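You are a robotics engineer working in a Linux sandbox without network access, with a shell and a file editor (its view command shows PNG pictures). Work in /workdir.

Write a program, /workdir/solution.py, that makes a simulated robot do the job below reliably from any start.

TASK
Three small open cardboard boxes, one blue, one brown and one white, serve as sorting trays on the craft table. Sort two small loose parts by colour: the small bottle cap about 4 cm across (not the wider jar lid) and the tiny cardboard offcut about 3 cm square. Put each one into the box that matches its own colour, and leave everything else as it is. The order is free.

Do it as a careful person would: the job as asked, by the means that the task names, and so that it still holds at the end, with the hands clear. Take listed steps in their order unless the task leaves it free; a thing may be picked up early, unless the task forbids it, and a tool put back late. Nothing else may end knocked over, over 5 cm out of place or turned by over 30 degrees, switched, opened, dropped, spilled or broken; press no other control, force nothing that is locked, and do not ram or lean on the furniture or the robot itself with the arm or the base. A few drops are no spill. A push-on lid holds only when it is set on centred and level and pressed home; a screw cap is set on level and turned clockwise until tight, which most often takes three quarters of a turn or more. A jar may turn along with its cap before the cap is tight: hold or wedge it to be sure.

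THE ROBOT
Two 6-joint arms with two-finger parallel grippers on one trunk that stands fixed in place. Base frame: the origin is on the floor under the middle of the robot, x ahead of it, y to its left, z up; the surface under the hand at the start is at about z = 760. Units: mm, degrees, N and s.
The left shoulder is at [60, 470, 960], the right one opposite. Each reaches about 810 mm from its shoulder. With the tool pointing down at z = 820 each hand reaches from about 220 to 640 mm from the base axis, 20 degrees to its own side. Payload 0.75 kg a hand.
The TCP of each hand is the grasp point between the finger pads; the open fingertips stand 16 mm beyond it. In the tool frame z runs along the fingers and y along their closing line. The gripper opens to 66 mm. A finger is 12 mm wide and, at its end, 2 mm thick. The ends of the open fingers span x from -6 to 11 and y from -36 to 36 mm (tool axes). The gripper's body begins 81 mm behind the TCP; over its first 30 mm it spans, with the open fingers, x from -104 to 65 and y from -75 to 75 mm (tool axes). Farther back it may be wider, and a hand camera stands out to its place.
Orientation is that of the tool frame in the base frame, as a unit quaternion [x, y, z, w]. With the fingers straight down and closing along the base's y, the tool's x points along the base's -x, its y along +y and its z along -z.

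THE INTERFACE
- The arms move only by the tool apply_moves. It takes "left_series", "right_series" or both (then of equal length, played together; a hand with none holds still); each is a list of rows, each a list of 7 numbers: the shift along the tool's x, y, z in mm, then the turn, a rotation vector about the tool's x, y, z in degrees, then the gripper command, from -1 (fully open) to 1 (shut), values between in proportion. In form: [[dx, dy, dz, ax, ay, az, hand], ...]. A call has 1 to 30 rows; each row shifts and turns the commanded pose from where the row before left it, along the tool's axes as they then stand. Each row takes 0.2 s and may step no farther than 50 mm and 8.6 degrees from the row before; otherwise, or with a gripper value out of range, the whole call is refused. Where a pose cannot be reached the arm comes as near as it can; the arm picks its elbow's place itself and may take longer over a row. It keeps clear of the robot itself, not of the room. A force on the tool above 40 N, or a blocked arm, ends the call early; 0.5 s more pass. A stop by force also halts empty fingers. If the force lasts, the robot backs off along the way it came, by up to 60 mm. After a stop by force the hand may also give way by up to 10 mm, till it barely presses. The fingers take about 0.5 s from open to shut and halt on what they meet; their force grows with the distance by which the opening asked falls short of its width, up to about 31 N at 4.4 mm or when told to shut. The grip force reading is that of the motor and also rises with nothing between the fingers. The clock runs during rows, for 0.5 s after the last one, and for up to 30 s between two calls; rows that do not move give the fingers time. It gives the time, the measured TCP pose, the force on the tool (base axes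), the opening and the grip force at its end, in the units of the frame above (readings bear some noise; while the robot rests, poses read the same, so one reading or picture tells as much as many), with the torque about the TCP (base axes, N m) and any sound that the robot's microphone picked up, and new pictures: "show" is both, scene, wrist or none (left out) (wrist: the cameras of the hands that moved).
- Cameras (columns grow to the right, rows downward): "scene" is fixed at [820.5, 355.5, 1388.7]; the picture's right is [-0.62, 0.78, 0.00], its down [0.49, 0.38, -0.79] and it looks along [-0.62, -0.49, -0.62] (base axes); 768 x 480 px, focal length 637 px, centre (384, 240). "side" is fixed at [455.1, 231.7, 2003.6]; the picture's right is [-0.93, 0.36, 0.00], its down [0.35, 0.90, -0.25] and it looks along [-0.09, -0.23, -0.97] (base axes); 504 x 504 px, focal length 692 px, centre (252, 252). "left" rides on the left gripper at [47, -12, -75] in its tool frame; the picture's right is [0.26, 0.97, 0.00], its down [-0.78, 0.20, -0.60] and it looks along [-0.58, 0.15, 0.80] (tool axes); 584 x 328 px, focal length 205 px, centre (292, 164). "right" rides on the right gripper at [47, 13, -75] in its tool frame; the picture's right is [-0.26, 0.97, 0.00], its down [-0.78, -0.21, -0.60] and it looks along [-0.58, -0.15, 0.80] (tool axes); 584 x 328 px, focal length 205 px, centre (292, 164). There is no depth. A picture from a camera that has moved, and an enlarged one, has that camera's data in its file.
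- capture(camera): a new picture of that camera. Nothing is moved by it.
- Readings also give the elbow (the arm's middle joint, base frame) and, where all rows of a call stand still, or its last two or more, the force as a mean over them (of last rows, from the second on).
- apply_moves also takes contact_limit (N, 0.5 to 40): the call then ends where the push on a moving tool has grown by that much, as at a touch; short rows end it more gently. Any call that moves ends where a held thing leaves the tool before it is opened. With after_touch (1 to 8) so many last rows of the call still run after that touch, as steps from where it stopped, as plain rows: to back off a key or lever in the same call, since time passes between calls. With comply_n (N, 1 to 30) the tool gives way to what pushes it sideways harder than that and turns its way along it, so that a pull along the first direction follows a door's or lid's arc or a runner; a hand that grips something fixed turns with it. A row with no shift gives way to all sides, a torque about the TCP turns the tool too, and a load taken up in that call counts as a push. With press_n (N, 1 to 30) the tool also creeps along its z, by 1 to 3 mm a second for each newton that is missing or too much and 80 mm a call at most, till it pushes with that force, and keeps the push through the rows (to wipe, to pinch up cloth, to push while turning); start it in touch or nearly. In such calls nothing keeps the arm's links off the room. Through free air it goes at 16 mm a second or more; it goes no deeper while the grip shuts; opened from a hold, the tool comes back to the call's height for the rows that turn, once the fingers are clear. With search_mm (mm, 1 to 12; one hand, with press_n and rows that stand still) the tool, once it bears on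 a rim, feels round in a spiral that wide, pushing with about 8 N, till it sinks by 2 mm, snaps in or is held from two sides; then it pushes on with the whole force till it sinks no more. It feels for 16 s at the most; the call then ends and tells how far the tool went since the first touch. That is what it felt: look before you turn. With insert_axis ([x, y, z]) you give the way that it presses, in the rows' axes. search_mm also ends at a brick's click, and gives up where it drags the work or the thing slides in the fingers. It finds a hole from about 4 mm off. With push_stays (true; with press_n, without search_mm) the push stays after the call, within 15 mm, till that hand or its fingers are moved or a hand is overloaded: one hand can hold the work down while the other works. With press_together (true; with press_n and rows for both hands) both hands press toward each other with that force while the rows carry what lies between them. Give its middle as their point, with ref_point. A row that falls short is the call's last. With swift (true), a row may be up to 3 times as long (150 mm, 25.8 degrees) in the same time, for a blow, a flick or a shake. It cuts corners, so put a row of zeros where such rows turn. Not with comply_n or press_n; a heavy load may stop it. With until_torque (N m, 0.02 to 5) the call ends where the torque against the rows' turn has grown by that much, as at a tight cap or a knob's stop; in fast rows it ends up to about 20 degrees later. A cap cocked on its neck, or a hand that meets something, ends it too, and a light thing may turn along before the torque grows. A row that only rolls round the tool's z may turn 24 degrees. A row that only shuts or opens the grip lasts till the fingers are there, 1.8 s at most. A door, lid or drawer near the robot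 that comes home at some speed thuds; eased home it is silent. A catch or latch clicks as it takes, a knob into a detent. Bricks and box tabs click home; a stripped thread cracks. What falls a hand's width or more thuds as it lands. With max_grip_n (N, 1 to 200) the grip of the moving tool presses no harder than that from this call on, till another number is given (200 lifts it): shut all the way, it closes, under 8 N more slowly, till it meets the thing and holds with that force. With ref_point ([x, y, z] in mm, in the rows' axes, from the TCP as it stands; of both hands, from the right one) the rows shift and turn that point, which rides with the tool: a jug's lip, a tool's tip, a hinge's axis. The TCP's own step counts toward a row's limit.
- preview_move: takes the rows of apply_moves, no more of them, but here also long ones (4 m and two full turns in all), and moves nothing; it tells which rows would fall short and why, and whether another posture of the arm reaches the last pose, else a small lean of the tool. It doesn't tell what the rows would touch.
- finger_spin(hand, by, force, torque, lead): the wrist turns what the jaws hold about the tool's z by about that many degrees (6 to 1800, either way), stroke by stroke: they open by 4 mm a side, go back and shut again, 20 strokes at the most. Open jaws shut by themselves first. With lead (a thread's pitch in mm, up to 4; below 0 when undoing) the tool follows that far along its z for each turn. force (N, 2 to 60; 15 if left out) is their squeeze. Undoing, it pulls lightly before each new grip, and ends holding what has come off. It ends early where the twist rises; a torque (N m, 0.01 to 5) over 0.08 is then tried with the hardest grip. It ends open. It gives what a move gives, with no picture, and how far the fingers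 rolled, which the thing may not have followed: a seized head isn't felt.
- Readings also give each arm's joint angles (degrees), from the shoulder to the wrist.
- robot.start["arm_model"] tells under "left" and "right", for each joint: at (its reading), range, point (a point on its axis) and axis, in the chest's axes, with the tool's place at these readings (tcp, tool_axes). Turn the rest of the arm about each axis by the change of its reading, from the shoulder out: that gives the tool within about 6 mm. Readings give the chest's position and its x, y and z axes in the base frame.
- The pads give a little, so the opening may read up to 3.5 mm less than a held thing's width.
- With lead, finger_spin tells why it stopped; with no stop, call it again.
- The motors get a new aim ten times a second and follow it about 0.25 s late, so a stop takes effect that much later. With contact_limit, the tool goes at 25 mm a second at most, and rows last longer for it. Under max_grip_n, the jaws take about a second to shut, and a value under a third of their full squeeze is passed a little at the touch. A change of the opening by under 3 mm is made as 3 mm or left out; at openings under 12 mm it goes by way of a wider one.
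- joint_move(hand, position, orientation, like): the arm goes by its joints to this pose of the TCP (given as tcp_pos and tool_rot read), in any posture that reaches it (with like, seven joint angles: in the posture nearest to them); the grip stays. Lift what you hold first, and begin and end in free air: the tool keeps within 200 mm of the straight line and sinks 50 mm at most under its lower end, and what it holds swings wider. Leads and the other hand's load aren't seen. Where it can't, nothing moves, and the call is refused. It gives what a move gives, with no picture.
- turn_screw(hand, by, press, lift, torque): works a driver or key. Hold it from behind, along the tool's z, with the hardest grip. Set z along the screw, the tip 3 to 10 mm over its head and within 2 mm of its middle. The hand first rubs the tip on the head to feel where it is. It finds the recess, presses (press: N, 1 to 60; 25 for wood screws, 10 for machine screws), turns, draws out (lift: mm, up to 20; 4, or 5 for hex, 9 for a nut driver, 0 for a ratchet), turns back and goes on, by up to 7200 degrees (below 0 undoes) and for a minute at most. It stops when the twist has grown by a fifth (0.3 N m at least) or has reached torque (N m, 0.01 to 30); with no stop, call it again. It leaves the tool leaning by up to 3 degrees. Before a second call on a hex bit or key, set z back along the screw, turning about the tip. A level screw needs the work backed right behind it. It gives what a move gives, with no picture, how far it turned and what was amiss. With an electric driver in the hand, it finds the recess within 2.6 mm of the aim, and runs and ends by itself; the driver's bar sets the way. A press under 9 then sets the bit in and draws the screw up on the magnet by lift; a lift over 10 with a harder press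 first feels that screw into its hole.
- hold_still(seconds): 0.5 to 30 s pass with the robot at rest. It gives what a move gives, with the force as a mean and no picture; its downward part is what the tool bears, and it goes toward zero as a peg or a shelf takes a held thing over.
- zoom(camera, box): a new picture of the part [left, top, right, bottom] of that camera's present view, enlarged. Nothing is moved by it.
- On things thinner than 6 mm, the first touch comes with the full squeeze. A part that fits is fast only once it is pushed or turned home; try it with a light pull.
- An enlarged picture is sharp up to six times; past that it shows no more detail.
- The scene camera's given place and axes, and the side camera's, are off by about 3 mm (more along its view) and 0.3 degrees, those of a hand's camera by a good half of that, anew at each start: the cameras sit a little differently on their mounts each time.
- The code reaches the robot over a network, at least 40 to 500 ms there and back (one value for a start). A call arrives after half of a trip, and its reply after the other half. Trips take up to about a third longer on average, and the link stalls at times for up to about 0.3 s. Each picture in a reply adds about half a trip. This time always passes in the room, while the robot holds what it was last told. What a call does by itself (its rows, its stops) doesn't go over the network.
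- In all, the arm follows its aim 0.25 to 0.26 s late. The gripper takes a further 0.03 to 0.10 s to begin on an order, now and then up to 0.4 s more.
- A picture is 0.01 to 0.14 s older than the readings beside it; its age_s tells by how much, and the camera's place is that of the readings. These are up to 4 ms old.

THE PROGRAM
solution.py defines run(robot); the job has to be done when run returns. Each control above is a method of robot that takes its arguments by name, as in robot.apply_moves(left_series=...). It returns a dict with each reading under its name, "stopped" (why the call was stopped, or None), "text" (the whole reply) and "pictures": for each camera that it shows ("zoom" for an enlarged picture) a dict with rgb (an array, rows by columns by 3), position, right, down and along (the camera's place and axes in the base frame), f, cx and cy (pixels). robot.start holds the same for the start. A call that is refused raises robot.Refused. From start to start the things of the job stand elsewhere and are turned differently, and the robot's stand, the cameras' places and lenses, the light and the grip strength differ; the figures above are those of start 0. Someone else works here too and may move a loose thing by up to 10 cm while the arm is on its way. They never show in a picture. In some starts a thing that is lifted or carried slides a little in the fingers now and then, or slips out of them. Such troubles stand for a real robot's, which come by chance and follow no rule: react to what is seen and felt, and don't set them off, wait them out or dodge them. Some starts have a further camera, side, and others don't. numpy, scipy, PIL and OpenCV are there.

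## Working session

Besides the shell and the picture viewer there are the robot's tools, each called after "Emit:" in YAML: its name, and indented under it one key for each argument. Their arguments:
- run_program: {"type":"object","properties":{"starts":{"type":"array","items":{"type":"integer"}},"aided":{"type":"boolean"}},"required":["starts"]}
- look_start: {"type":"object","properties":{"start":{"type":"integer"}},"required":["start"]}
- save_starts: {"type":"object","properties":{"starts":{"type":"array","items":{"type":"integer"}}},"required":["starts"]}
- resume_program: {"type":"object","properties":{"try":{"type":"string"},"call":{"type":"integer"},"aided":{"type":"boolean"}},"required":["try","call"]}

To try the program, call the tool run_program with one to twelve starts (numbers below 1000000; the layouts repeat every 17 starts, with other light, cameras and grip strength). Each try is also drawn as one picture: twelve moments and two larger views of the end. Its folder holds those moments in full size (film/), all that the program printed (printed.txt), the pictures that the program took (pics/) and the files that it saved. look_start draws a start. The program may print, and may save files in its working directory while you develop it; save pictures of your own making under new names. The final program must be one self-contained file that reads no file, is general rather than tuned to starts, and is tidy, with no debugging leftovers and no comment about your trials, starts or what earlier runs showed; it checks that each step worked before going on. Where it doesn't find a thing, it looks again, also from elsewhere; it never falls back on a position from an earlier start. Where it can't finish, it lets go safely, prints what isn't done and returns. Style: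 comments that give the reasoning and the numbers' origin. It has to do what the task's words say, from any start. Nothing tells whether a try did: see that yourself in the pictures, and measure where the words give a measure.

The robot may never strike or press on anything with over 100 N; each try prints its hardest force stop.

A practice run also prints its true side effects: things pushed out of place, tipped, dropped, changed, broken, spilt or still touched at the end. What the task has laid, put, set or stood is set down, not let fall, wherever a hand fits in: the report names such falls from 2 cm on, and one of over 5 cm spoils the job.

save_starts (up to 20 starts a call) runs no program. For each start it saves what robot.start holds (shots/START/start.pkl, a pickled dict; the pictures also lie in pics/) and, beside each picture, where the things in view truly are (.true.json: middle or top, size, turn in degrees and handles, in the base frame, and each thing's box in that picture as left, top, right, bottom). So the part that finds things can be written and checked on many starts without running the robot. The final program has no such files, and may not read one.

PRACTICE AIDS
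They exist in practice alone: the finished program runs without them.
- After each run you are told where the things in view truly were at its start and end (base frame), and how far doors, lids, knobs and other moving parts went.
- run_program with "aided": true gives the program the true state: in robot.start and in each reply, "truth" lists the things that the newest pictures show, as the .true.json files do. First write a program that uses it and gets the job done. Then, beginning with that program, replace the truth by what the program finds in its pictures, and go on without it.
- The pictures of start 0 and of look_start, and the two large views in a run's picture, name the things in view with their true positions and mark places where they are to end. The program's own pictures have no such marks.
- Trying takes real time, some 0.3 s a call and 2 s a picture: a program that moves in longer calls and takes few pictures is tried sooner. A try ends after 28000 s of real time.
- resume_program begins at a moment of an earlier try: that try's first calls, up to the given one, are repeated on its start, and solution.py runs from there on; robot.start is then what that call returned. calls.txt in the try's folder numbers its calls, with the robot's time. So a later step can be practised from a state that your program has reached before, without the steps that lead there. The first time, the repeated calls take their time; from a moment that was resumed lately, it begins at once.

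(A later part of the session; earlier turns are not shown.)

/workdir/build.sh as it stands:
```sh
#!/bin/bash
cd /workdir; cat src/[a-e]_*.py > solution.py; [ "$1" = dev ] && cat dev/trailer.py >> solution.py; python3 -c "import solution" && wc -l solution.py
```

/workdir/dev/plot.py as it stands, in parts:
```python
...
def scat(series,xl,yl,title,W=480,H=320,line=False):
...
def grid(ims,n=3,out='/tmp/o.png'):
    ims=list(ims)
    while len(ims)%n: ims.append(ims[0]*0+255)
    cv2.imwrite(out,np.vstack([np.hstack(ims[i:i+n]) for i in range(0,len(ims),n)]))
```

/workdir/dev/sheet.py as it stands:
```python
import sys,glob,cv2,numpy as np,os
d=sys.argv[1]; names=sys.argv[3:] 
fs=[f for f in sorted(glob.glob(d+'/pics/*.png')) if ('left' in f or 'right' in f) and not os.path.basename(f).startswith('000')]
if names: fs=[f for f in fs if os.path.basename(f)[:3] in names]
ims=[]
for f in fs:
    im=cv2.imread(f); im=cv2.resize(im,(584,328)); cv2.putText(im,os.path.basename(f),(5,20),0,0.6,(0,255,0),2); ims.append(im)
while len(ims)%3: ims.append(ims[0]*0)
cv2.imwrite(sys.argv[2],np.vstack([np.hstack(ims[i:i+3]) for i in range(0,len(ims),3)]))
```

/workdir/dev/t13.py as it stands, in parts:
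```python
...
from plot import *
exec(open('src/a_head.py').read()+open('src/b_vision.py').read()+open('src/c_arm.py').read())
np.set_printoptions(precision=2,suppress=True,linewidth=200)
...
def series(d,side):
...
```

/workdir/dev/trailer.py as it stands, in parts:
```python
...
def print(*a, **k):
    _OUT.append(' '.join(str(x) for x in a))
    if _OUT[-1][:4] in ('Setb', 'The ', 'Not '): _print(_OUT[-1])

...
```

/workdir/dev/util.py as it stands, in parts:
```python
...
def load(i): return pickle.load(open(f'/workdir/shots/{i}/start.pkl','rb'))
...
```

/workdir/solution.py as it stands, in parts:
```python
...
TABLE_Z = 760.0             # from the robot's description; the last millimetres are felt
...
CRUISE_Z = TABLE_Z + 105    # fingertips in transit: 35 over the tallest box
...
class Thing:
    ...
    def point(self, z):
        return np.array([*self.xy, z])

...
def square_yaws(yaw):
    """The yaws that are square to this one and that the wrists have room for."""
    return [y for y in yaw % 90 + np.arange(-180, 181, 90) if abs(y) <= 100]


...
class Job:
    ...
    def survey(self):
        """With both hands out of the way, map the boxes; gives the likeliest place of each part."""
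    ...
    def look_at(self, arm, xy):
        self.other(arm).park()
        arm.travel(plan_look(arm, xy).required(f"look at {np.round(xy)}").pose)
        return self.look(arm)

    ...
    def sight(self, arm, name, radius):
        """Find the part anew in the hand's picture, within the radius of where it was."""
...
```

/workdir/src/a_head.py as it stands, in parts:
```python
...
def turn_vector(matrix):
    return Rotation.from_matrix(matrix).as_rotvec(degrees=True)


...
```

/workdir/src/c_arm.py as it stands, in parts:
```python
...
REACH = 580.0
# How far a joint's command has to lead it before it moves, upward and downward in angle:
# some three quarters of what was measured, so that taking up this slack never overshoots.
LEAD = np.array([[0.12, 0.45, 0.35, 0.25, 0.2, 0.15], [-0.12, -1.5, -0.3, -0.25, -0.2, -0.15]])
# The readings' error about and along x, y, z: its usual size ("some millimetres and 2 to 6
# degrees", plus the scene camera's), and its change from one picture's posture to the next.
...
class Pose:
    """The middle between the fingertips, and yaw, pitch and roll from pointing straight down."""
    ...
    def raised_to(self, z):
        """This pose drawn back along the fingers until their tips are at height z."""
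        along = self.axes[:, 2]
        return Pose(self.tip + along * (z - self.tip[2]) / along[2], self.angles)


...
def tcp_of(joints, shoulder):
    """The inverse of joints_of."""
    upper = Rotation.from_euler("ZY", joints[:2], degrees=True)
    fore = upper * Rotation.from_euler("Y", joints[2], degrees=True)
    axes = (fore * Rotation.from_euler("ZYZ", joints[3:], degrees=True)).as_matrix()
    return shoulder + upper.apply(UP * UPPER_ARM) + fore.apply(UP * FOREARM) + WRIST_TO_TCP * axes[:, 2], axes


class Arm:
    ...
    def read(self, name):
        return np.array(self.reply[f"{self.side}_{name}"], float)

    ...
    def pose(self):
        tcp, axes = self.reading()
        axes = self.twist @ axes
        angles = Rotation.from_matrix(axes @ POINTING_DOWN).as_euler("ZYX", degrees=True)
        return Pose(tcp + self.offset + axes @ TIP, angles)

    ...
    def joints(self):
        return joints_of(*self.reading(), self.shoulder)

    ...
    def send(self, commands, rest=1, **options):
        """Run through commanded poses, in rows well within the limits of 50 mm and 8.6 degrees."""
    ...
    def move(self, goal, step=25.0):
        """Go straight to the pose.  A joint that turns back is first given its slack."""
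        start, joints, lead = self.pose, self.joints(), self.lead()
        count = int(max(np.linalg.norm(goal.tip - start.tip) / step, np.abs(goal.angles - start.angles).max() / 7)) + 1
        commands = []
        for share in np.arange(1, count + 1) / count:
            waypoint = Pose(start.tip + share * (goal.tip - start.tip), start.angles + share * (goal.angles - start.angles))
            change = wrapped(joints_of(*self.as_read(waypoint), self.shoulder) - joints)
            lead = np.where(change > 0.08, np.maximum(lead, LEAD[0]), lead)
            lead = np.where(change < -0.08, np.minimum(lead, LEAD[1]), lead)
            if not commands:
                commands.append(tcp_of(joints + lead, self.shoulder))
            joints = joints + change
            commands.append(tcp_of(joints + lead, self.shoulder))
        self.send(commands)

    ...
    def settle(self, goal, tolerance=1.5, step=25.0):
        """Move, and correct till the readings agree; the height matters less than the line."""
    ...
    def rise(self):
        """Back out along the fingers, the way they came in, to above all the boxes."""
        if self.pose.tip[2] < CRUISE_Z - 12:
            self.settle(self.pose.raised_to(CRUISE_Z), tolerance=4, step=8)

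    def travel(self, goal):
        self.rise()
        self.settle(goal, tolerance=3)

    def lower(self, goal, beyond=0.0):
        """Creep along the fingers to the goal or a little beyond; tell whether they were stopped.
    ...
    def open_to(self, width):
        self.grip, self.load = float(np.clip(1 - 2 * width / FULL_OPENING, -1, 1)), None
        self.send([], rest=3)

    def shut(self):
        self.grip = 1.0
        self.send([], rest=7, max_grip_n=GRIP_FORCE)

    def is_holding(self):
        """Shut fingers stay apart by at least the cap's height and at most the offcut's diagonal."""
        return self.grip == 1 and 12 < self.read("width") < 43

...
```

View /tmp/o.png

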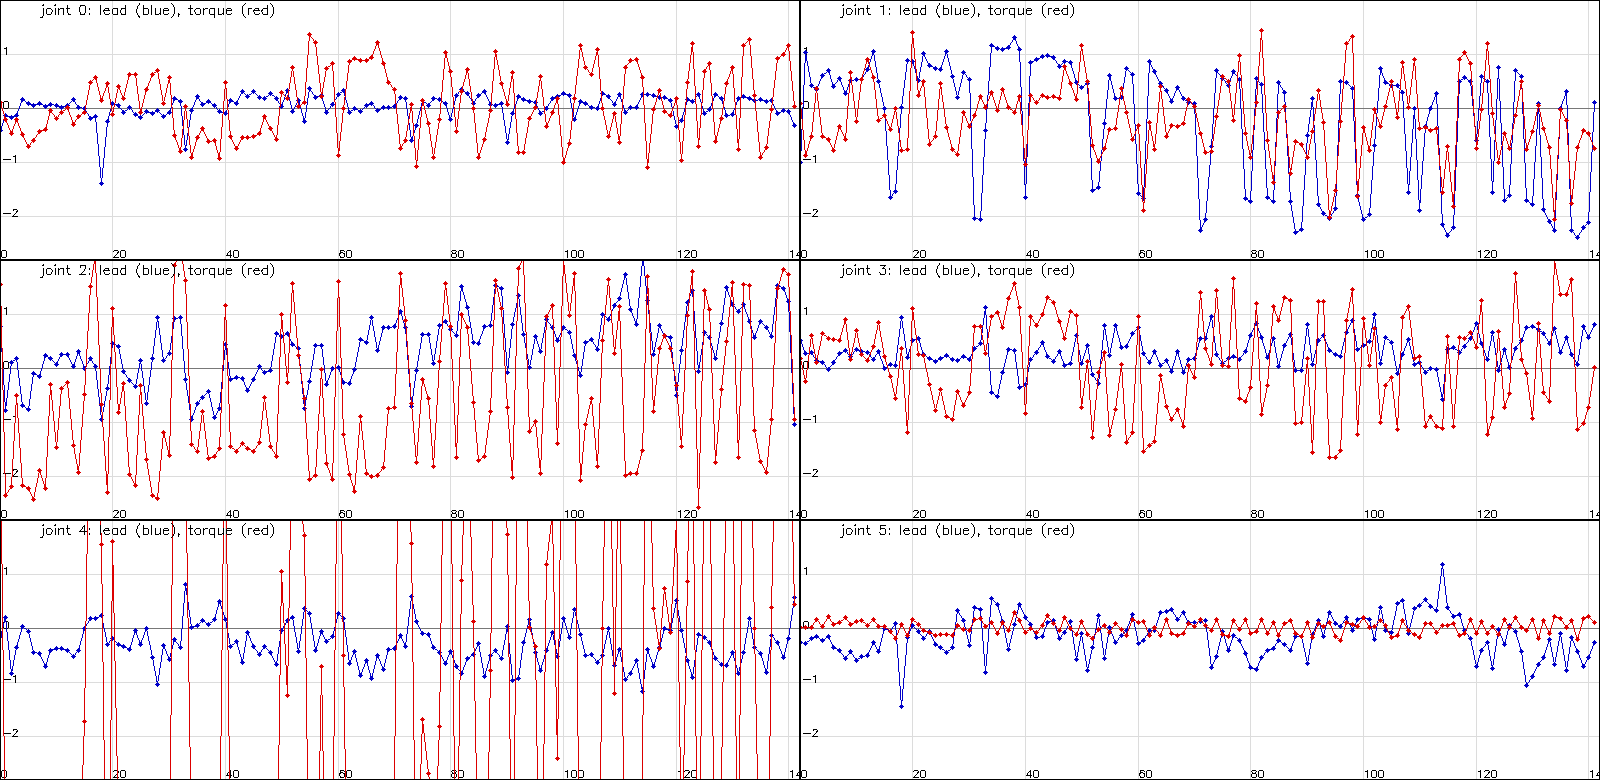

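```bash
cd /workdir && python3 - <<'EOF'
import sys; sys.path.insert(0,'dev')
import pickle
L=pickle.load(open('runs/009_start1/log.pkl','rb'))
C=[x for x in L[1:] if x[0]!='view']
for i in (69,70,71):
    n,k,r=C[i-1]; print(i,n,str(k)[:400]); print(r['text'][:1500]); print([ (t['name'],t['centre'],t.get('yaw'),t.get('tilt')) for t in r.get('truth',[]) if 'offcut' in t['name']] if isinstance(r.get('truth'),list) else str(r.get('truth'))[:300]); print()
EOF
grep -il preview runs/00[34]*/printed.txt; grep -i -A6 preview runs/003*/printed.txt | head -40
```

```text
69 apply_moves {'left_series': [[1.3698428402923347e-13, 8.904724174813315e-15, 1.9207750502248985e-13, -2.164040843964098e-15, 3.042067932519737e-14, 5.696616763763459e-15, -0.5909090909090908], [0.43349781790110364, 0.21016106767322865, 2.5154085266338915, 0.001178619065430368, 0.0012785961739101442, 0.0007398704346080577, -0.5909090909090908], [0.0, 0.0, 0.0, 0.0, 0.0, 0.0, -0.5909090909090908]]}
time: 127.0
left_tcp_pos: [426.2, -21.1, 778.3]
left_tool_rot: [0.108, 0.978, -0.008, 0.18]
left_wrist_force: [-11.8, 17.3, 9.2]
left_ft_torque: [0.3, 0.23, 0.19]
left_width: 52.2
left_finger_force: 0.7
left_joint angles: [58.3, 57.1, 0.0, 53.9, -18.7, 56.6, 54.3]
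left_elbow: [209.0, 227.7, 1073.0]
right_tcp_pos: [301.5, -374.0, 1070.3]
right_tool_rot: [0.013, 1.0, 0.008, 0.016]
right_wrist_force: [3.4, 1.3, 0.7]
right_ft_torque: [0.02, 0.01, 0.02]
right_width: 66.0
right_finger_force: 0.0
right_joint angles: [21.5, -20.1, 0.0, 108.6, 0.2, 89.4, 23.0]
right_elbow: [15.8, -486.9, 1262.1]
left joints allow a turn about the tool's z of: [230.0, -120.0]
chest position: [-0.1, -0.1, 960.0]
chest axes: [[1.0, 0.0, 0.0002], [0.0, 1.0, -0.0001], [-0.0002, 0.0001, 1.0]]
[('cardboard offcut', [424.0, -25.0, 762.0], -99.0, 0)]

70 apply_moves {'left_series': [[-1.0463143671300603, -0.8169867349758138, -4.333819175250041, 0.06750802598194937, -0.2384623975913231, -0.13077686720620105, -0.5909090909090908], [0.0, 0.0, 0.0, 0.0, 0.0, 0.0, -0.5909090909090908]]}
time: 128.2
left_tcp_pos: [426.3, -21.1, 778.3]
left_tool_rot: [0.107, 0.978, -0.008, 0.18]
left_wrist_force: [-13.5, 19.3, 5.7]
left_ft_torque: [-0.25, -0.07, -0.07]
left_width: 52.2
left_finger_force: 0.0
left_joint angles: [58.3, 57.1, 0.0, 53.9, -18.7, 56.7, 54.3]
left_elbow: [209.0, 227.7, 1073.0]
right_tcp_pos: [301.5, -374.0, 1070.4]
right_tool_rot: [0.013, 1.0, 0.008, 0.016]
right_wrist_force: [2.6, 1.1, 0.1]
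right_ft_torque: [-0.05, -0.02, 0.0]
right_width: 66.0
right_finger_force: 0.1
right_joint angles: [21.5, -20.1, 0.0, 108.6, 0.2, 89.4, 23.0]
right_elbow: [15.8, -486.9, 1262.1]
left joints allow a turn about the tool's z of: [230.0, -120.0]
chest position: [-0.1, -0.1, 960.0]
chest axes: [[1.0, 0.0, 0.0001], [0.0, 1.0, 0.0], [-0.0001, 0.0, 1.0]]
[('cardboard offcut', [424.0, -25.0, 762.0], -99.0, 0)]

71 apply_moves {'left_series': [[0.0, 0.0, 0.0, 0.0, 0.0, 0.0, 1.0], [0.0, 0.0, 0.0, 0.0, 0.0, 0.0, 1.0], [0.0, 0.0, 0.0, 0.0, 0.0, 0.0, 1.0], [0.0, 0.0, 0.0, 0.0, 0.0, 0.0, 1.0], [0.0, 0.0, 0.0, 0.0, 0.0, 0.0, 1.0], [0.0, 0.0, 0.0, 0.0, 0.0, 0.0, 1.0], [0.0, 0.0, 0.0, 0.0, 0.0, 0.0, 1.0]], 'max_grip_n': 15.0}
time: 130.5
left_tcp_pos: [428.8, -21.5, 781.7]
left_tool_rot: [0.106, 0.977, -0.008, 0.183]
left_wrist_force: [-3.2, 4.9, 0.8]
left_mean force: [-7.63, 11.86, 5.63]
left_ft_torque: [-0.21, -0.08, -0.06]
left_width: 18.4
left_finger_force: 0.7
left_joint angles: [58.2, 57.2, 0.0, 53.1, -19.0, 57.2, 54.5]
left_elbow: [210.3, 228.2, 1071.8]
right_tcp_pos: [301.4, -374.0, 1070.4]
right_tool_rot: [0.013, 1.0, 0.008, 0.017]
right_wrist_force: [2.9, 2.4, 4.0]
right_mean force: [2.76, 1.2, 0.08]
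right_ft_torque: [-0.12, 0.33, 0.0]
right_width: 66.0
right_finger_force: 0.0
right_joint angles: [21.5, -20.1, 0.0, 108.6, 0.2, 89.4, 23.0]
right_elbow: [15.8, -486.9, 1262.1]
left joints allow a turn about the tool's z of: [230.0, -120.0]
chest position: [-0.1, -0.1, 960.0]
chest axes: [[1.0, 0.0, 0.0001], [0.0, 1.0, 0.0], [-0.0001, 0.0, 1.0]]
stops so far: 1, the hardest at 40 N
stopped in row 2 (left hand): the force on the tool passed its limit at 40 N (the readings are from after the stop); the commanded pose is now the measured one
[('cardboard offcut', [429.0, -28.0, 762.0], -103.0, 0)]
```

```bash
cd /workdir && cat > dev/t14.py <<'EOF'
import sys; sys.path.insert(0,'dev')
from t13 import *
ims=[]
for d,s in [('009_start1','left'),('009_start3','right'),('009_start3','left')]:
    o,L=series('runs/'+d,s)
    n=np.arange(len(o))
    e=np.array([np.r_[x['cmd'][0]-x['rd'][0],turn_vector(x['cmd'][1]@x['rd'][1].T)] for x in o])
    ld=np.array([x['lead'] for x in o])
    from scipy.ndimage import uniform_filter1d as u
    ims.append(scat([(n,u(ld[:,j],15)) for j in range(6)],(0,len(o)),(-1.5,1.5),f'{d} {s} smoothed lead',W=800,H=260,line=True))
    ims.append(scat([(n,u(e[:,j],15)) for j in (3,4,5)],(0,len(o)),(-1.5,1.5),f'{d} {s} smoothed rot err',W=800,H=260,line=True))
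grid(ims,2)
EOF
python3 dev/t14.py
```

```text
(no output)
```

View /tmp/o.png

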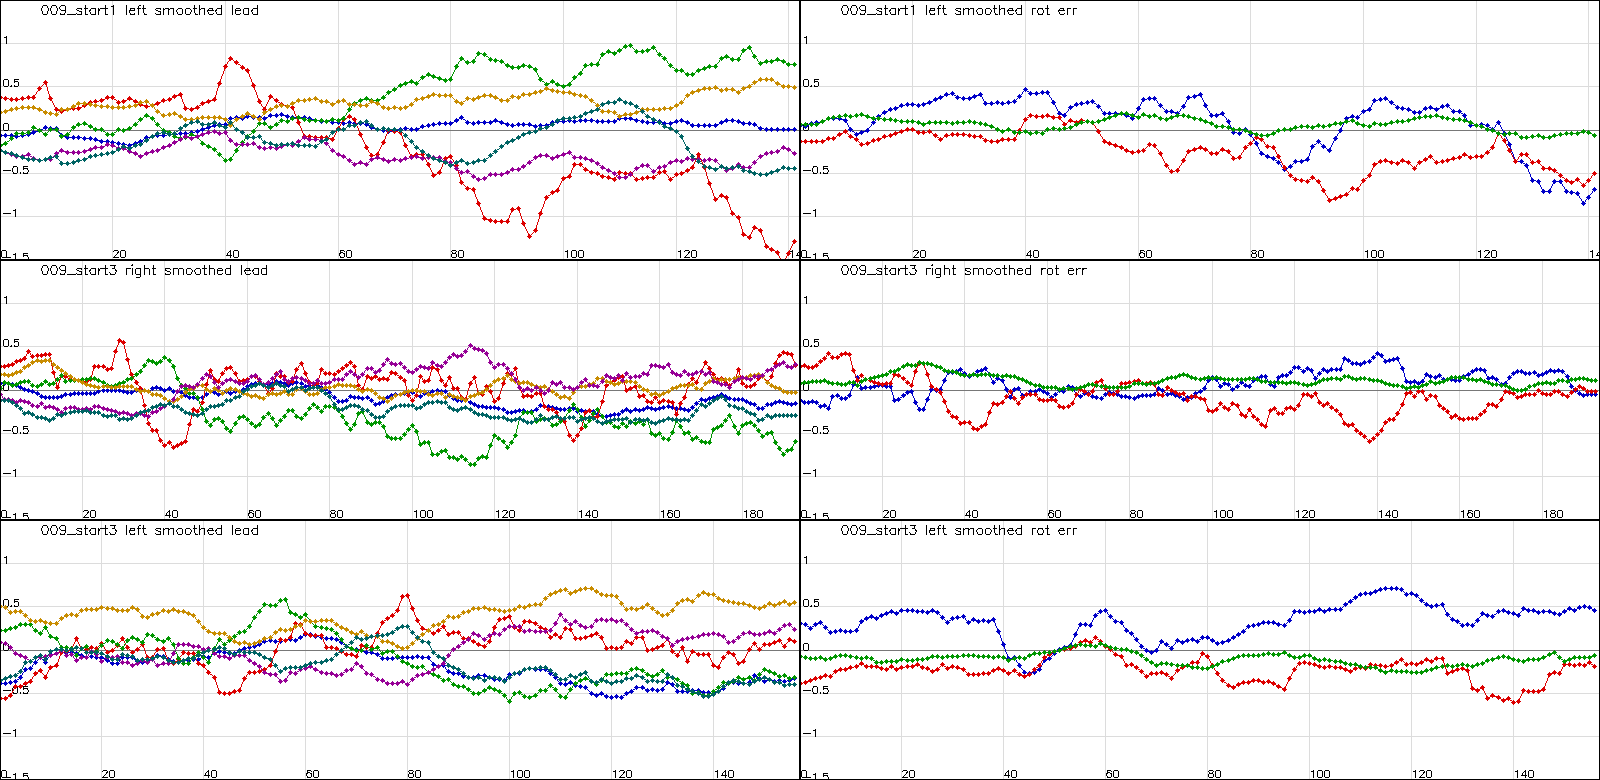

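```bash
cd /workdir && python3 - <<'EOF'
p='src/c_arm.py'; s=open(p).read()
old=s[s.index("# How far a joint's command"):s.index("# The readings' error")]
s=s.replace(old,'''# How far a joint's command has to lead it before it moves, upward and downward in angle, as
# measured in slow moves.  Only 70 % of it is taken up ahead, so as never to overshoot.
SLACK = np.array([[0.18, 0.65, 0.5, 0.35, 0.3, 0.25], [-0.18, -2.1, -0.45, -0.35, -0.3, -0.25]])
LEAD = 0.7 * SLACK
''')
s=s.replace('''        start, joints, lead = self.pose, self.joints(), self.lead()
''','''        start, joints = self.pose, self.joints()
        # Summed rows drift by millimetres, but the command can't be beyond the joints' slack.
        lead = np.clip(self.lead(), SLACK[1], SLACK[0])
        self.command = tcp_of(joints + lead, self.shoulder)
''')
open(p,'w').write(s)
EOF
cat > dev/exp_grasp.py <<'EOF'

def _exp(robot):
    job = Job(robot)
    g = job.survey()
    job.parts['offcut'] = part = g['offcut']
    arm = job.arms[0]
    job.look_at(arm, job.boxes['brown'].xy)
    def truth():
        return [(t['centre'], t['yaw'], t['tilt']) for t in arm.reply.get('truth', []) if 'offcut' in t['name']]
    for pitch, lift in [(0,0),(-10,0),(-20,0),(-30,0),(-40,0),(10,0),(20,0),(30,0),(-20,1),(-30,1),(20,1),(0,1)]:
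        try:
            yaw = min(square_yaws(job.parts['offcut'].yaw), key=abs)
            mk = lambda: Pose(job.parts['offcut'].point(TABLE_Z + 0.1 * abs(pitch)), np.array([yaw, pitch, 0.0]))
            arm.travel(mk().raised_to(CRUISE_Z)); job.sight(arm, 'offcut', 60)
            yaw = min(square_yaws(job.parts['offcut'].yaw), key=lambda y: abs(y - yaw))
            arm.open_to(46)
            arm.settle(mk().raised_to(TABLE_Z + 25), step=12); job.sight(arm, 'offcut', 60)
            goal = mk()
            t = arm.lower(goal, beyond=8)
            p0 = arm.pose
            if lift:
                j, ld = arm.joints(), arm.lead(); zs = []
                for d in np.arange(0.25, 4, 0.25):
                    arm.send([tcp_of(j + ld - [0, d, 0, 0, 0, 0], arm.shoulder)]); zs.append(round(arm.pose.tip[2] - p0.tip[2], 1))
                    if zs[-1] > 0.35: break
                print('The lift', zs)
            p1 = arm.pose; t0 = truth()
            arm.shut(); p2 = arm.pose; w = arm.read('width'); t1 = truth()
            print('The trial', pitch, lift, 'touch', t, 'off goal', p0.tip - goal.tip, p0.angles - goal.angles, 'shut moved', p2.tip - p1.tip, p2.angles - p1.angles, 'w', w, t0, t1)
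            robot.capture(camera='left')
            if arm.is_holding():
                arm.settle(p2.raised_to(p2.tip[2] + 18), tolerance=4, step=8)
                print('The    lifted w', arm.read('width'), truth())
                arm.lower(p2, beyond=6)
            arm.open_to(46); arm.rise()
        except Setback as e:
            print('Setback', pitch, lift, e, arm.read('width')); arm.open_to(46); arm.rise()
_run = _exp
EOF
./build.sh dev && cat dev/exp_grasp.py >> solution.py
```

```text
1146 solution.py
```

Emit:
run_program:
  starts: [4,16]
  aided: true

```text
start 4: the program ran to its end; ended at 503 s after 286 calls; force stops 1, the hardest at 40 N; side effects: none; picture: runs/010_start4/film.png
truly, at the start (base frame, mm): lid middle [370.0, -150.0, 768.0], turned -90.0 degrees; blue cardboard box middle [478.0, -104.0, 785.0], turned -61.0 degrees; cardboard offcut middle [286.0, 120.0, 762.0], turned -58.0 degrees; brown cardboard box middle [458.0, 73.0, 785.0], turned 111.0 degrees; white cardboard box middle [470.0, -300.0, 795.0], turned -90.0 degrees; smooth cardboard piece middle [654.0, -59.0, 762.0], turned 179.0 degrees; ribbed cardboard piece middle [662.0, -33.0, 766.0], turned -165.0 degrees
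truly, at the end (base frame, mm): lid middle [370.0, -150.0, 768.0], turned -90.0 degrees; blue cardboard box middle [478.0, -104.0, 785.0], turned -61.0 degrees; cardboard offcut middle [351.0, 143.0, 762.0], turned -67.0 degrees; brown cardboard box middle [458.0, 73.0, 785.0], turned 111.0 degrees; lid middle [585.0, 335.0, 767.0], turned -90.0 degrees; white cardboard box middle [470.0, -300.0, 795.0], turned -90.0 degrees; ribbed cardboard piece middle [662.0, -33.0, 766.0], turned -165.0 degrees; smooth cardboard piece middle [654.0, -59.0, 762.0], turned 179.0 degrees; narrow card strip middle [527.0, 474.0, 761.0], turned -94.0 degrees; glue jar middle [690.0, 335.0, 794.0], turned -90.0 degrees; taped cardboard square middle [734.0, 194.0, 762.0], turned -167.0 degrees; narrow card strip middle [555.0, 480.0, 761.0], turned -87.0 degrees; blue cardboard drawer middle [657.0, -426.0, 852.0], slid to 0.0 (shut 0.0, open 82.0); yellow cardboard drawer middle [657.0, -515.0, 852.0], slid to 0.0 (shut 0.0, open 82.0); gummed tape strip middle [615.0, 485.0, 761.0], its own corners [[593.0, 531.0, 763.0], [589.0, 441.0, 763.0], [637.0, 439.0, 763.0], [641.0, 529.0, 763.0]], 100% lying open
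truly, parts that move: yellow cardboard drawer slides from 0 (shut) to 82 (open) mm: 0 at the start, 0 to 0 on the way, 0 at the end; blue cardboard drawer slides from 0 (shut) to 82 (open) mm: 0 at the start, 0 to 0 on the way, 0 at the end
128.0, 762.0], -67.0, 1)]
The    lifted w 25.3 [([309.0, 124.0, 778.0], -67.0, 1)]
The trial -40 0 touch True off goal [-5.4 -0.8  0.1] [ 0.5  0.1 -0. ] shut moved [ 1.5 -1.3 -0.2] [-0.  -0.1 -0.3] w 0.0 [([320.0, 128.0, 762.0], -67.0, 0)] [([333.0, 135.0, 762.0], -60.0, 0)]
The trial 10 0 touch True off goal [-0.2  0.2 -2.5] [0.6 0.8 0.8] shut moved [ 1.5 -3.1 -0. ] [ 0.1 -0.1 -0.6] w 28.3 [([333.0, 135.0, 762.0], -60.0, 0)] [([333.0, 133.0, 762.0], -61.0, 0)]
The    lifted w 28.3 [([334.0, 135.0, 775.0], -61.0, 1)]
The trial 20 0 touch True off goal [ 0.2  0.3 -4.2] [0.3 0.5 0.4] shut moved [-0.2 -0.3  0. ] [0.1 0.  0. ] w 28.5 [([332.0, 133.0, 762.0], -61.0, 0)] [([332.0, 133.0, 762.0], -60.0, 0)]
The    lifted w 28.5 [([336.0, 138.0, 774.0], -60.0, 0)]
The trial 30 0 touch True off goal [-3.   1.4 -5.5] [1.1 0.9 0.8] shut moved [-0.5 -1.6  0.2] [ 0.2  0.1 -0. ] w 28.3 [([332.0, 134.0, 762.0], -60.0, 0)] [([330.0, 136.0, 762.0], -59.0, 0)]
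The    lifted w 28.3 [([335.0, 142.0, 773.0], -59.0, 1)]
The lift [np.float64(0.2), np.float64(0.4)]
The trial -20 1 touch True off goal [0.8 0.8 0.7] [-0.7  0.1  1. ] shut moved [-0.2 -0.5  0.3] [ 0.   0.1 -0.1] w 27.2 [([329.0, 138.0, 762.0], -59.0, 0)] [([333.0, 138.0, 762.0], -59.0, 1)]
Setback -20 1 stopped in row 3 (left hand): the force on the tool passed its limit at 40 N (the readings are from after the stop); the commanded pose is now the measured one 14.4
The lift [np.float64(0.0), np.float64(0.0), np.float64(-0.0), np.float64(0.1), np.float64(-0.0), np.float64(0.1), np.float64(0.2), np.float64(0.3), np.float64(0.4)]
The trial -30 1 touch True off goal [-0.6 -1.6  0.4] [-1.   0.1 -0.6] shut moved [ 0.1 -0.3  0.9] [0. 0. 0.] w 0.0 [([332.0, 140.0, 762.0], -58.0, 0)] [([350.0, 150.0, 762.0], -64.0, 0)]
The lift [np.float64(0.1), np.float64(0.1), np.float64(0.1), np.float64(0.1), np.float64(0.2), np.float64(0.2), np.float64(0.2), np.float64(0.5)]
The trial 20 1 touch True off goal [-5.6 -3.6 -3.9] [0.6 2.7 0. ] shut moved [ 0.5 -0.7 -0.1] [-0.3 -0.3 -0.2] w 27.4 [([350.0, 150.0, 762.0], -64.0, 0)] [([350.0, 150.0, 762.0], -64.0, 0)]
The    lifted w 27.4 [([355.0, 153.0, 777.0], -65.0, 0)]
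The lift [np.float64(0.0), np.float64(0.1), np.float64(0.3), np.float64(0.5)]
The trial 0 1 touch True off goal [ 1.4 -2.6 -1.4] [ 0.1 -0.1 -0.1] shut moved [ 1.3 -0.9  0.1] [-0.1 -0.4 -0.4] w 28.6 [([349.0, 147.0, 762.0], -63.0, 0)] [([351.0, 144.0, 762.0], -67.0, 0)]
The    lifted w 28.6 [([349.0, 144.0, 778.0], -67.0, 0)]

start 16: the program ran to its end; ended at 425 s after 290 calls; force stops 0; side effects: none; picture: runs/010_start16/film.png
truly, at the start (base frame, mm): lid middle [370.0, -150.0, 768.0], turned -90.0 degrees; blue cardboard box middle [415.0, -48.0, 785.0], turned -37.0 degrees; cardboard offcut middle [282.0, 92.0, 762.0], turned -133.0 degrees; brown cardboard box middle [464.0, 124.0, 785.0], turned 107.0 degrees; white cardboard box middle [470.0, -300.0, 795.0], turned -90.0 degrees; lid middle [585.0, 335.0, 767.0], turned -90.0 degrees; narrow card strip middle [527.0, 474.0, 761.0], turned -94.0 degrees; glue jar middle [690.0, 335.0, 794.0], turned -90.0 degrees; smooth cardboard piece middle [654.0, -59.0, 762.0], turned 179.0 degrees; narrow card strip middle [555.0, 480.0, 761.0], turned -87.0 degrees; ribbed cardboard piece middle [662.0, -33.0, 766.0], turned -165.0 degrees; blue cardboard drawer middle [657.0, -425.0, 852.0], slid to 0.0 (shut 0.0, open 82.0); taped cardboard square middle [734.0, 195.0, 762.0], turned -167.0 degrees; gummed tape strip middle [615.0, 485.0, 761.0], its own corners [[593.0, 531.0, 763.0], [589.0, 441.0, 763.0], [637.0, 439.0, 763.0], [641.0, 529.0, 763.0]], 100% lying open; white cardboard drawer middle [657.0, -425.0, 787.0], slid to 0.0 (shut 0.0, open 82.0)
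truly, at the end (base frame, mm): lid middle [370.0, -150.0, 768.0], turned -90.0 degrees; blue cardboard box middle [415.0, -48.0, 785.0], turned -37.0 degrees; cardboard offcut middle [354.0, 80.0, 762.0], turned 179.0 degrees; brown cardboard box middle [464.0, 124.0, 785.0], turned 107.0 degrees; white cardboard box middle [470.0, -300.0, 795.0], turned -90.0 degrees; ribbed cardboard piece middle [662.0, -33.0, 766.0], turned -165.0 degrees; smooth cardboard piece middle [654.0, -59.0, 762.0], turned 179.0 degrees; lid middle [585.0, 335.0, 767.0], turned -90.0 degrees; taped cardboard square middle [734.0, 195.0, 762.0], turned -167.0 degrees; blue cardboard drawer middle [657.0, -425.0, 852.0], slid to 0.0 (shut 0.0, open 82.0); glue jar middle [690.0, 335.0, 794.0], turned -90.0 degrees; narrow card strip middle [527.0, 474.0, 761.0], turned -94.0 degrees; yellow cardboard drawer middle [657.0, -515.0, 852.0], slid to 0.0 (shut 0.0, open 82.0)
truly, parts that move: blue cardboard drawer slides from 0 (shut) to 82 (open) mm: 0 at the start, 0 to 0 on the way, 0 at the end; white cardboard drawer slides from 0 (shut) to 82 (open) mm: 0 at the start, 0 to 0 on the way, 0 at the end; yellow cardboard drawer slides from 0 (shut) to 82 (open) mm: 0 at the start, 0 to 0 on the way, 0 at the end
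-139.0, 0)] [([303.0, 70.0, 762.0], -145.0, 1)]
Setback -30 0 stopped in row 3 (left hand): the held thing left the tool; the commanded pose is now the measured one 0.0
Setback -40 0 stopped in row 2 (left hand): the held thing left the tool; the commanded pose is now the measured one 0.0
The trial 10 0 touch True off goal [0.5 1.5 3.3] [-0.8 -0.1  0.1] shut moved [ 0.7 -2.9 -0.5] [ 0.1 -0.2 -0.8] w 29.7 [([330.0, 90.0, 762.0], -167.0, 0)] [([329.0, 91.0, 762.0], -165.0, 0)]
The    lifted w 29.7 [([332.0, 92.0, 775.0], -165.0, 0)]
The trial 20 0 touch True off goal [-1.2 -3.1  4.5] [-0.7  0.4 -0.8] shut moved [ 0.6 -3.1 -0.3] [ 0.1 -0.1 -0.7] w 29.2 [([332.0, 91.0, 762.0], -165.0, 0)] [([332.0, 87.0, 762.0], -166.0, 0)]
The    lifted w 29.2 [([337.0, 91.0, 774.0], -166.0, 1)]
The trial 30 0 touch True off goal [ 0.5 -2.4  6. ] [-1.1  0.3 -1.6] shut moved [ 0.  -3.4 -0.6] [-0.  -0.1 -0.6] w 29.2 [([333.0, 90.0, 762.0], -166.0, 0)] [([333.0, 86.0, 762.0], -167.0, 1)]
The    lifted w 29.2 [([337.0, 91.0, 769.0], -167.0, 1)]
The lift [np.float64(0.4)]
The trial -20 1 touch True off goal [ 0.1 -0.5  2.9] [-0.  -0.1 -0.3] shut moved [ 0.7 -0.5  0.6] [-0.1 -0.2  0. ] w 27.0 [([333.0, 89.0, 762.0], -167.0, 0)] [([336.0, 88.0, 763.0], -174.0, 5)]
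Setback -20 1 stopped in row 4 (left hand): the held thing left the tool; the commanded pose is now the measured one 0.0
The lift [np.float64(-0.0), np.float64(0.4)]
The trial -30 1 touch True off goal [-1.8 -2.4  4.1] [-0.2  0.1 -0.9] shut moved [ 0.5 -0.5 -0.1] [ 0.   0.1 -0.1] w 0.0 [([336.0, 84.0, 762.0], -172.0, 0)] [([350.0, 81.0, 762.0], 180.0, 0)]
The lift [np.float64(-0.1), np.float64(-0.1), np.float64(-0.1), np.float64(-0.1), np.float64(-0.1), np.float64(-0.1), np.float64(-0.1), np.float64(-0.3), np.float64(-0.3), np.float64(-0.1), np.float64(-0.0), np.float64(0.3), np.float64(0.4)]
The trial 20 1 touch True off goal [-3.6  0.8  6.3] [0.3 0.3 0.3] shut moved [-0.  -0.4  0.7] [-0.  -0.  -0.1] w 28.6 [([350.0, 81.0, 762.0], 180.0, 0)] [([351.0, 82.0, 763.0], 177.0, 1)]
The    lifted w 28.6 [([357.0, 82.0, 778.0], 177.0, 0)]
The lift [np.float64(-0.0), np.float64(-0.0), np.float64(-0.1), np.float64(-0.1), np.float64(-0.2), np.float64(-0.2), np.float64(0.2), np.float64(0.4)]
The trial 0 1 touch True off goal [-0.6 -0.6  3. ] [-1.  -0.1 -0. ] shut moved [ 0.2 -0.4  0.5] [ 0.  -0.1 -0.1] w 29.7 [([350.0, 82.0, 762.0], 177.0, 0)] [([350.0, 83.0, 763.0], 178.0, 0)]
The    lifted w 29.7 [([349.0, 85.0, 775.0], 178.0, 1)]
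```

```bash
cd /workdir && for r in runs/010_start4 runs/010_start16; do grep "^The \|^Setb" $r/dev.txt | grep -v "The lift" | cut -c1-220; echo; done; python3 dev/sheet.py runs/010_start16 /tmp/o.png $(ls runs/010_start16/pics | grep left.png | cut -c1-3 | sed -n '5p;8p;11p;14p;17p;20p;23p;26p;29p'); ls runs/010_start16/pics | grep -c left.png
```

```text
The trial 0 0 touch True off goal [-1.8 -0.2 -1.3] [-0.   0.1 -0.4] shut moved [-0.3  0.9  0. ] [0.1 0.1 0. ] w 28.2 [([286.0, 120.0, 762.0], -58.0, 0)] [([285.0, 122.0, 762.0], -56.0, 0)]
The    lifted w 27.8 [([286.0, 123.0, 777.0], -56.0, 0)]
The trial -10 0 touch True off goal [-0.6 -0.4  0.1] [-0.5 -0.3  1.1] shut moved [ 1.8 -1.4 -0.2] [ 0.1 -0.  -0. ] w 28.0 [([285.0, 121.0, 762.0], -56.0, 0)] [([287.0, 121.0, 762.0], -60.0, 1)]
The    lifted w 28.0 [([283.0, 121.0, 775.0], -59.0, 2)]
The trial -20 0 touch True off goal [-1.7  0.4  0.4] [-0.4 -0.5  1.1] shut moved [ 4.5 -2.1 -0.2] [-0.  -0.2 -0.9] w 26.1 [([288.0, 119.0, 762.0], -60.0, 0)] [([299.0, 123.0, 762.0], -61.0, 1)]
Setback -20 0 stopped in row 5 (left hand): the held thing left the tool; the commanded pose is now the measured one 0.0
The trial -30 0 touch True off goal [ 2.3 -3.   0.1] [ 0.1  0.3 -0.8] shut moved [1.8 1.  0.3] [ 0.2 -0.2 -0.2] w 25.3 [([301.0, 124.0, 762.0], -67.0, 0)] [([318.0, 128.0, 762.0], -67.0, 1)]
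The    lifted w 25.3 [([309.0, 124.0, 778.0], -67.0, 1)]
The trial -40 0 touch True off goal [-5.4 -0.8  0.1] [ 0.5  0.1 -0. ] shut moved [ 1.5 -1.3 -0.2] [-0.  -0.1 -0.3] w 0.0 [([320.0, 128.0, 762.0], -67.0, 0)] [([333.0, 135.0, 762.0], -60.0, 0)]
The trial 10 0 touch True off goal [-0.2  0.2 -2.5] [0.6 0.8 0.8] shut moved [ 1.5 -3.1 -0. ] [ 0.1 -0.1 -0.6] w 28.3 [([333.0, 135.0, 762.0], -60.0, 0)] [([333.0, 133.0, 762.0], -61.0, 0)]
The    lifted w 28.3 [([334.0, 135.0, 775.0], -61.0, 1)]
The trial 20 0 touch True off goal [ 0.2  0.3 -4.2] [0.3 0.5 0.4] shut moved [-0.2 -0.3  0. ] [0.1 0.  0. ] w 28.5 [([332.0, 133.0, 762.0], -61.0, 0)] [([332.0, 133.0, 762.0], -60.0, 0)]
The    lifted w 28.5 [([336.0, 138.0, 774.0], -60.0, 0)]
The trial 30 0 touch True off goal [-3.   1.4 -5.5] [1.1 0.9 0.8] shut moved [-0.5 -1.6  0.2] [ 0.2  0.1 -0. ] w 28.3 [([332.0, 134.0, 762.0], -60.0, 0)] [([330.0, 136.0, 762.0], -59.0, 0)]
The    lifted w 28.3 [([335.0, 142.0, 773.0], -59.0, 1)]
The trial -20 1 touch True off goal [0.8 0.8 0.7] [-0.7  0.1  1. ] shut moved [-0.2 -0.5  0.3] [ 0.   0.1 -0.1] w 27.2 [([329.0, 138.0, 762.0], -59.0, 0)] [([333.0, 138.0, 762.0], -59.0, 1)]
Setback -20 1 stopped in row 3 (left hand): the force on the tool passed its limit at 40 N (the readings are from after the stop); the commanded pose is now the measured one 14.4
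The trial -30 1 touch True off goal [-0.6 -1.6  0.4] [-1.   0.1 -0.6] shut moved [ 0.1 -0.3  0.9] [0. 0. 0.] w 0.0 [([332.0, 140.0, 762.0], -58.0, 0)] [([350.0, 150.0, 762.0], -64.0, 0)]
The trial 20 1 touch True off goal [-5.6 -3.6 -3.9] [0.6 2.7 0. ] shut moved [ 0.5 -0.7 -0.1] [-0.3 -0.3 -0.2] w 27.4 [([350.0, 150.0, 762.0], -64.0, 0)] [([350.0, 150.0, 762.0], -64.0, 0)]
The    lifted w 27.4 [([355.0, 153.0, 777.0], -65.0, 0)]
The trial 0 1 touch True off goal [ 1.4 -2.6 -1.4] [ 0.1 -0.1 -0.1] shut moved [ 1.3 -0.9  0.1] [-0.1 -0.4 -0.4] w 28.6 [([349.0, 147.0, 762.0], -63.0, 0)] [([351.0, 144.0, 762.0], -67.0, 0)]
The    lifted w 28.6 [([349.0, 144.0, 778.0], -67.0, 0)]

The trial 0 0 touch True off goal [ 0.2 -1.2  2.8] [0.7 0.4 0.1] shut moved [ 5.2  5.2 -0.3] [0.  0.3 0.5] w 28.9 [([282.0, 92.0, 762.0], -133.0, 0)] [([287.0, 98.0, 762.0], -129.0, 0)]
The    lifted w 28.9 [([285.0, 96.0, 781.0], -129.0, 0)]
The trial -10 0 touch True off goal [ 1.1 -3.1  1.6] [ 1.1 -1.  -0.4] shut moved [ 2.4 -2.1 -0.1] [-0.4 -0.8 -0. ] w 28.6 [([288.0, 98.0, 762.0], -129.0, 0)] [([291.0, 94.0, 763.0], -127.0, 3)]
The    lifted w 28.6 [([287.0, 96.0, 778.0], -127.0, 3)]
The trial -20 0 touch True off goal [ 1.4 -0.2  0.7] [ 0.9 -0.5 -0.2] shut moved [ 3.5 -1.9  0. ] [-0.1 -0.5 -0. ] w 26.7 [([294.0, 89.0, 762.0], -127.0, 0)] [([304.0, 85.0, 762.0], -133.0, 2)]
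Setback -20 0 stopped in row 4 (left hand): the held thing left the tool; the commanded pose is now the measured one 0.0
The trial -30 0 touch True off goal [  4.2 -12.   -1.1] [-0.2 -2.6 -1.4] shut moved [ 0.1 -1.7  0.6] [-0.2 -0.5 -0.1] w 27.5 [([302.0, 78.0, 762.0], -139.0, 0)] [([303.0, 70.0, 762.0], -145.0, 1)]
Setback -30 0 stopped in row 3 (left hand): the held thing left the tool; the commanded pose is now the measured one 0.0
Setback -40 0 stopped in row 2 (left hand): the held thing left the tool; the commanded pose is now the measured one 0.0
The trial 10 0 touch True off goal [0.5 1.5 3.3] [-0.8 -0.1  0.1] shut moved [ 0.7 -2.9 -0.5] [ 0.1 -0.2 -0.8] w 29.7 [([330.0, 90.0, 762.0], -167.0, 0)] [([329.0, 91.0, 762.0], -165.0, 0)]
The    lifted w 29.7 [([332.0, 92.0, 775.0], -165.0, 0)]
The trial 20 0 touch True off goal [-1.2 -3.1  4.5] [-0.7  0.4 -0.8] shut moved [ 0.6 -3.1 -0.3] [ 0.1 -0.1 -0.7] w 29.2 [([332.0, 91.0, 762.0], -165.0, 0)] [([332.0, 87.0, 762.0], -166.0, 0)]
The    lifted w 29.2 [([337.0, 91.0, 774.0], -166.0, 1)]
The trial 30 0 touch True off goal [ 0.5 -2.4  6. ] [-1.1  0.3 -1.6] shut moved [ 0.  -3.4 -0.6] [-0.  -0.1 -0.6] w 29.2 [([333.0, 90.0, 762.0], -166.0, 0)] [([333.0, 86.0, 762.0], -167.0, 1)]
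The    lifted w 29.2 [([337.0, 91.0, 769.0], -167.0, 1)]
The trial -20 1 touch True off goal [ 0.1 -0.5  2.9] [-0.  -0.1 -0.3] shut moved [ 0.7 -0.5  0.6] [-0.1 -0.2  0. ] w 27.0 [([333.0, 89.0, 762.0], -167.0, 0)] [([336.0, 88.0, 763.0], -174.0, 5)]
Setback -20 1 stopped in row 4 (left hand): the held thing left the tool; the commanded pose is now the measured one 0.0
The trial -30 1 touch True off goal [-1.8 -2.4  4.1] [-0.2  0.1 -0.9] shut moved [ 0.5 -0.5 -0.1] [ 0.   0.1 -0.1] w 0.0 [([336.0, 84.0, 762.0], -172.0, 0)] [([350.0, 81.0, 762.0], 180.0, 0)]
The trial 20 1 touch True off goal [-3.6  0.8  6.3] [0.3 0.3 0.3] shut moved [-0.  -0.4  0.7] [-0.  -0.  -0.1] w 28.6 [([350.0, 81.0, 762.0], 180.0, 0)] [([351.0, 82.0, 763.0], 177.0, 1)]
The    lifted w 28.6 [([357.0, 82.0, 778.0], 177.0, 0)]
The trial 0 1 touch True off goal [-0.6 -0.6  3. ] [-1.  -0.1 -0. ] shut moved [ 0.2 -0.4  0.5] [ 0.  -0.1 -0.1] w 29.7 [([350.0, 82.0, 762.0], 177.0, 0)] [([350.0, 83.0, 763.0], 178.0, 0)]
The    lifted w 29.7 [([349.0, 85.0, 775.0], 178.0, 1)]

37
```

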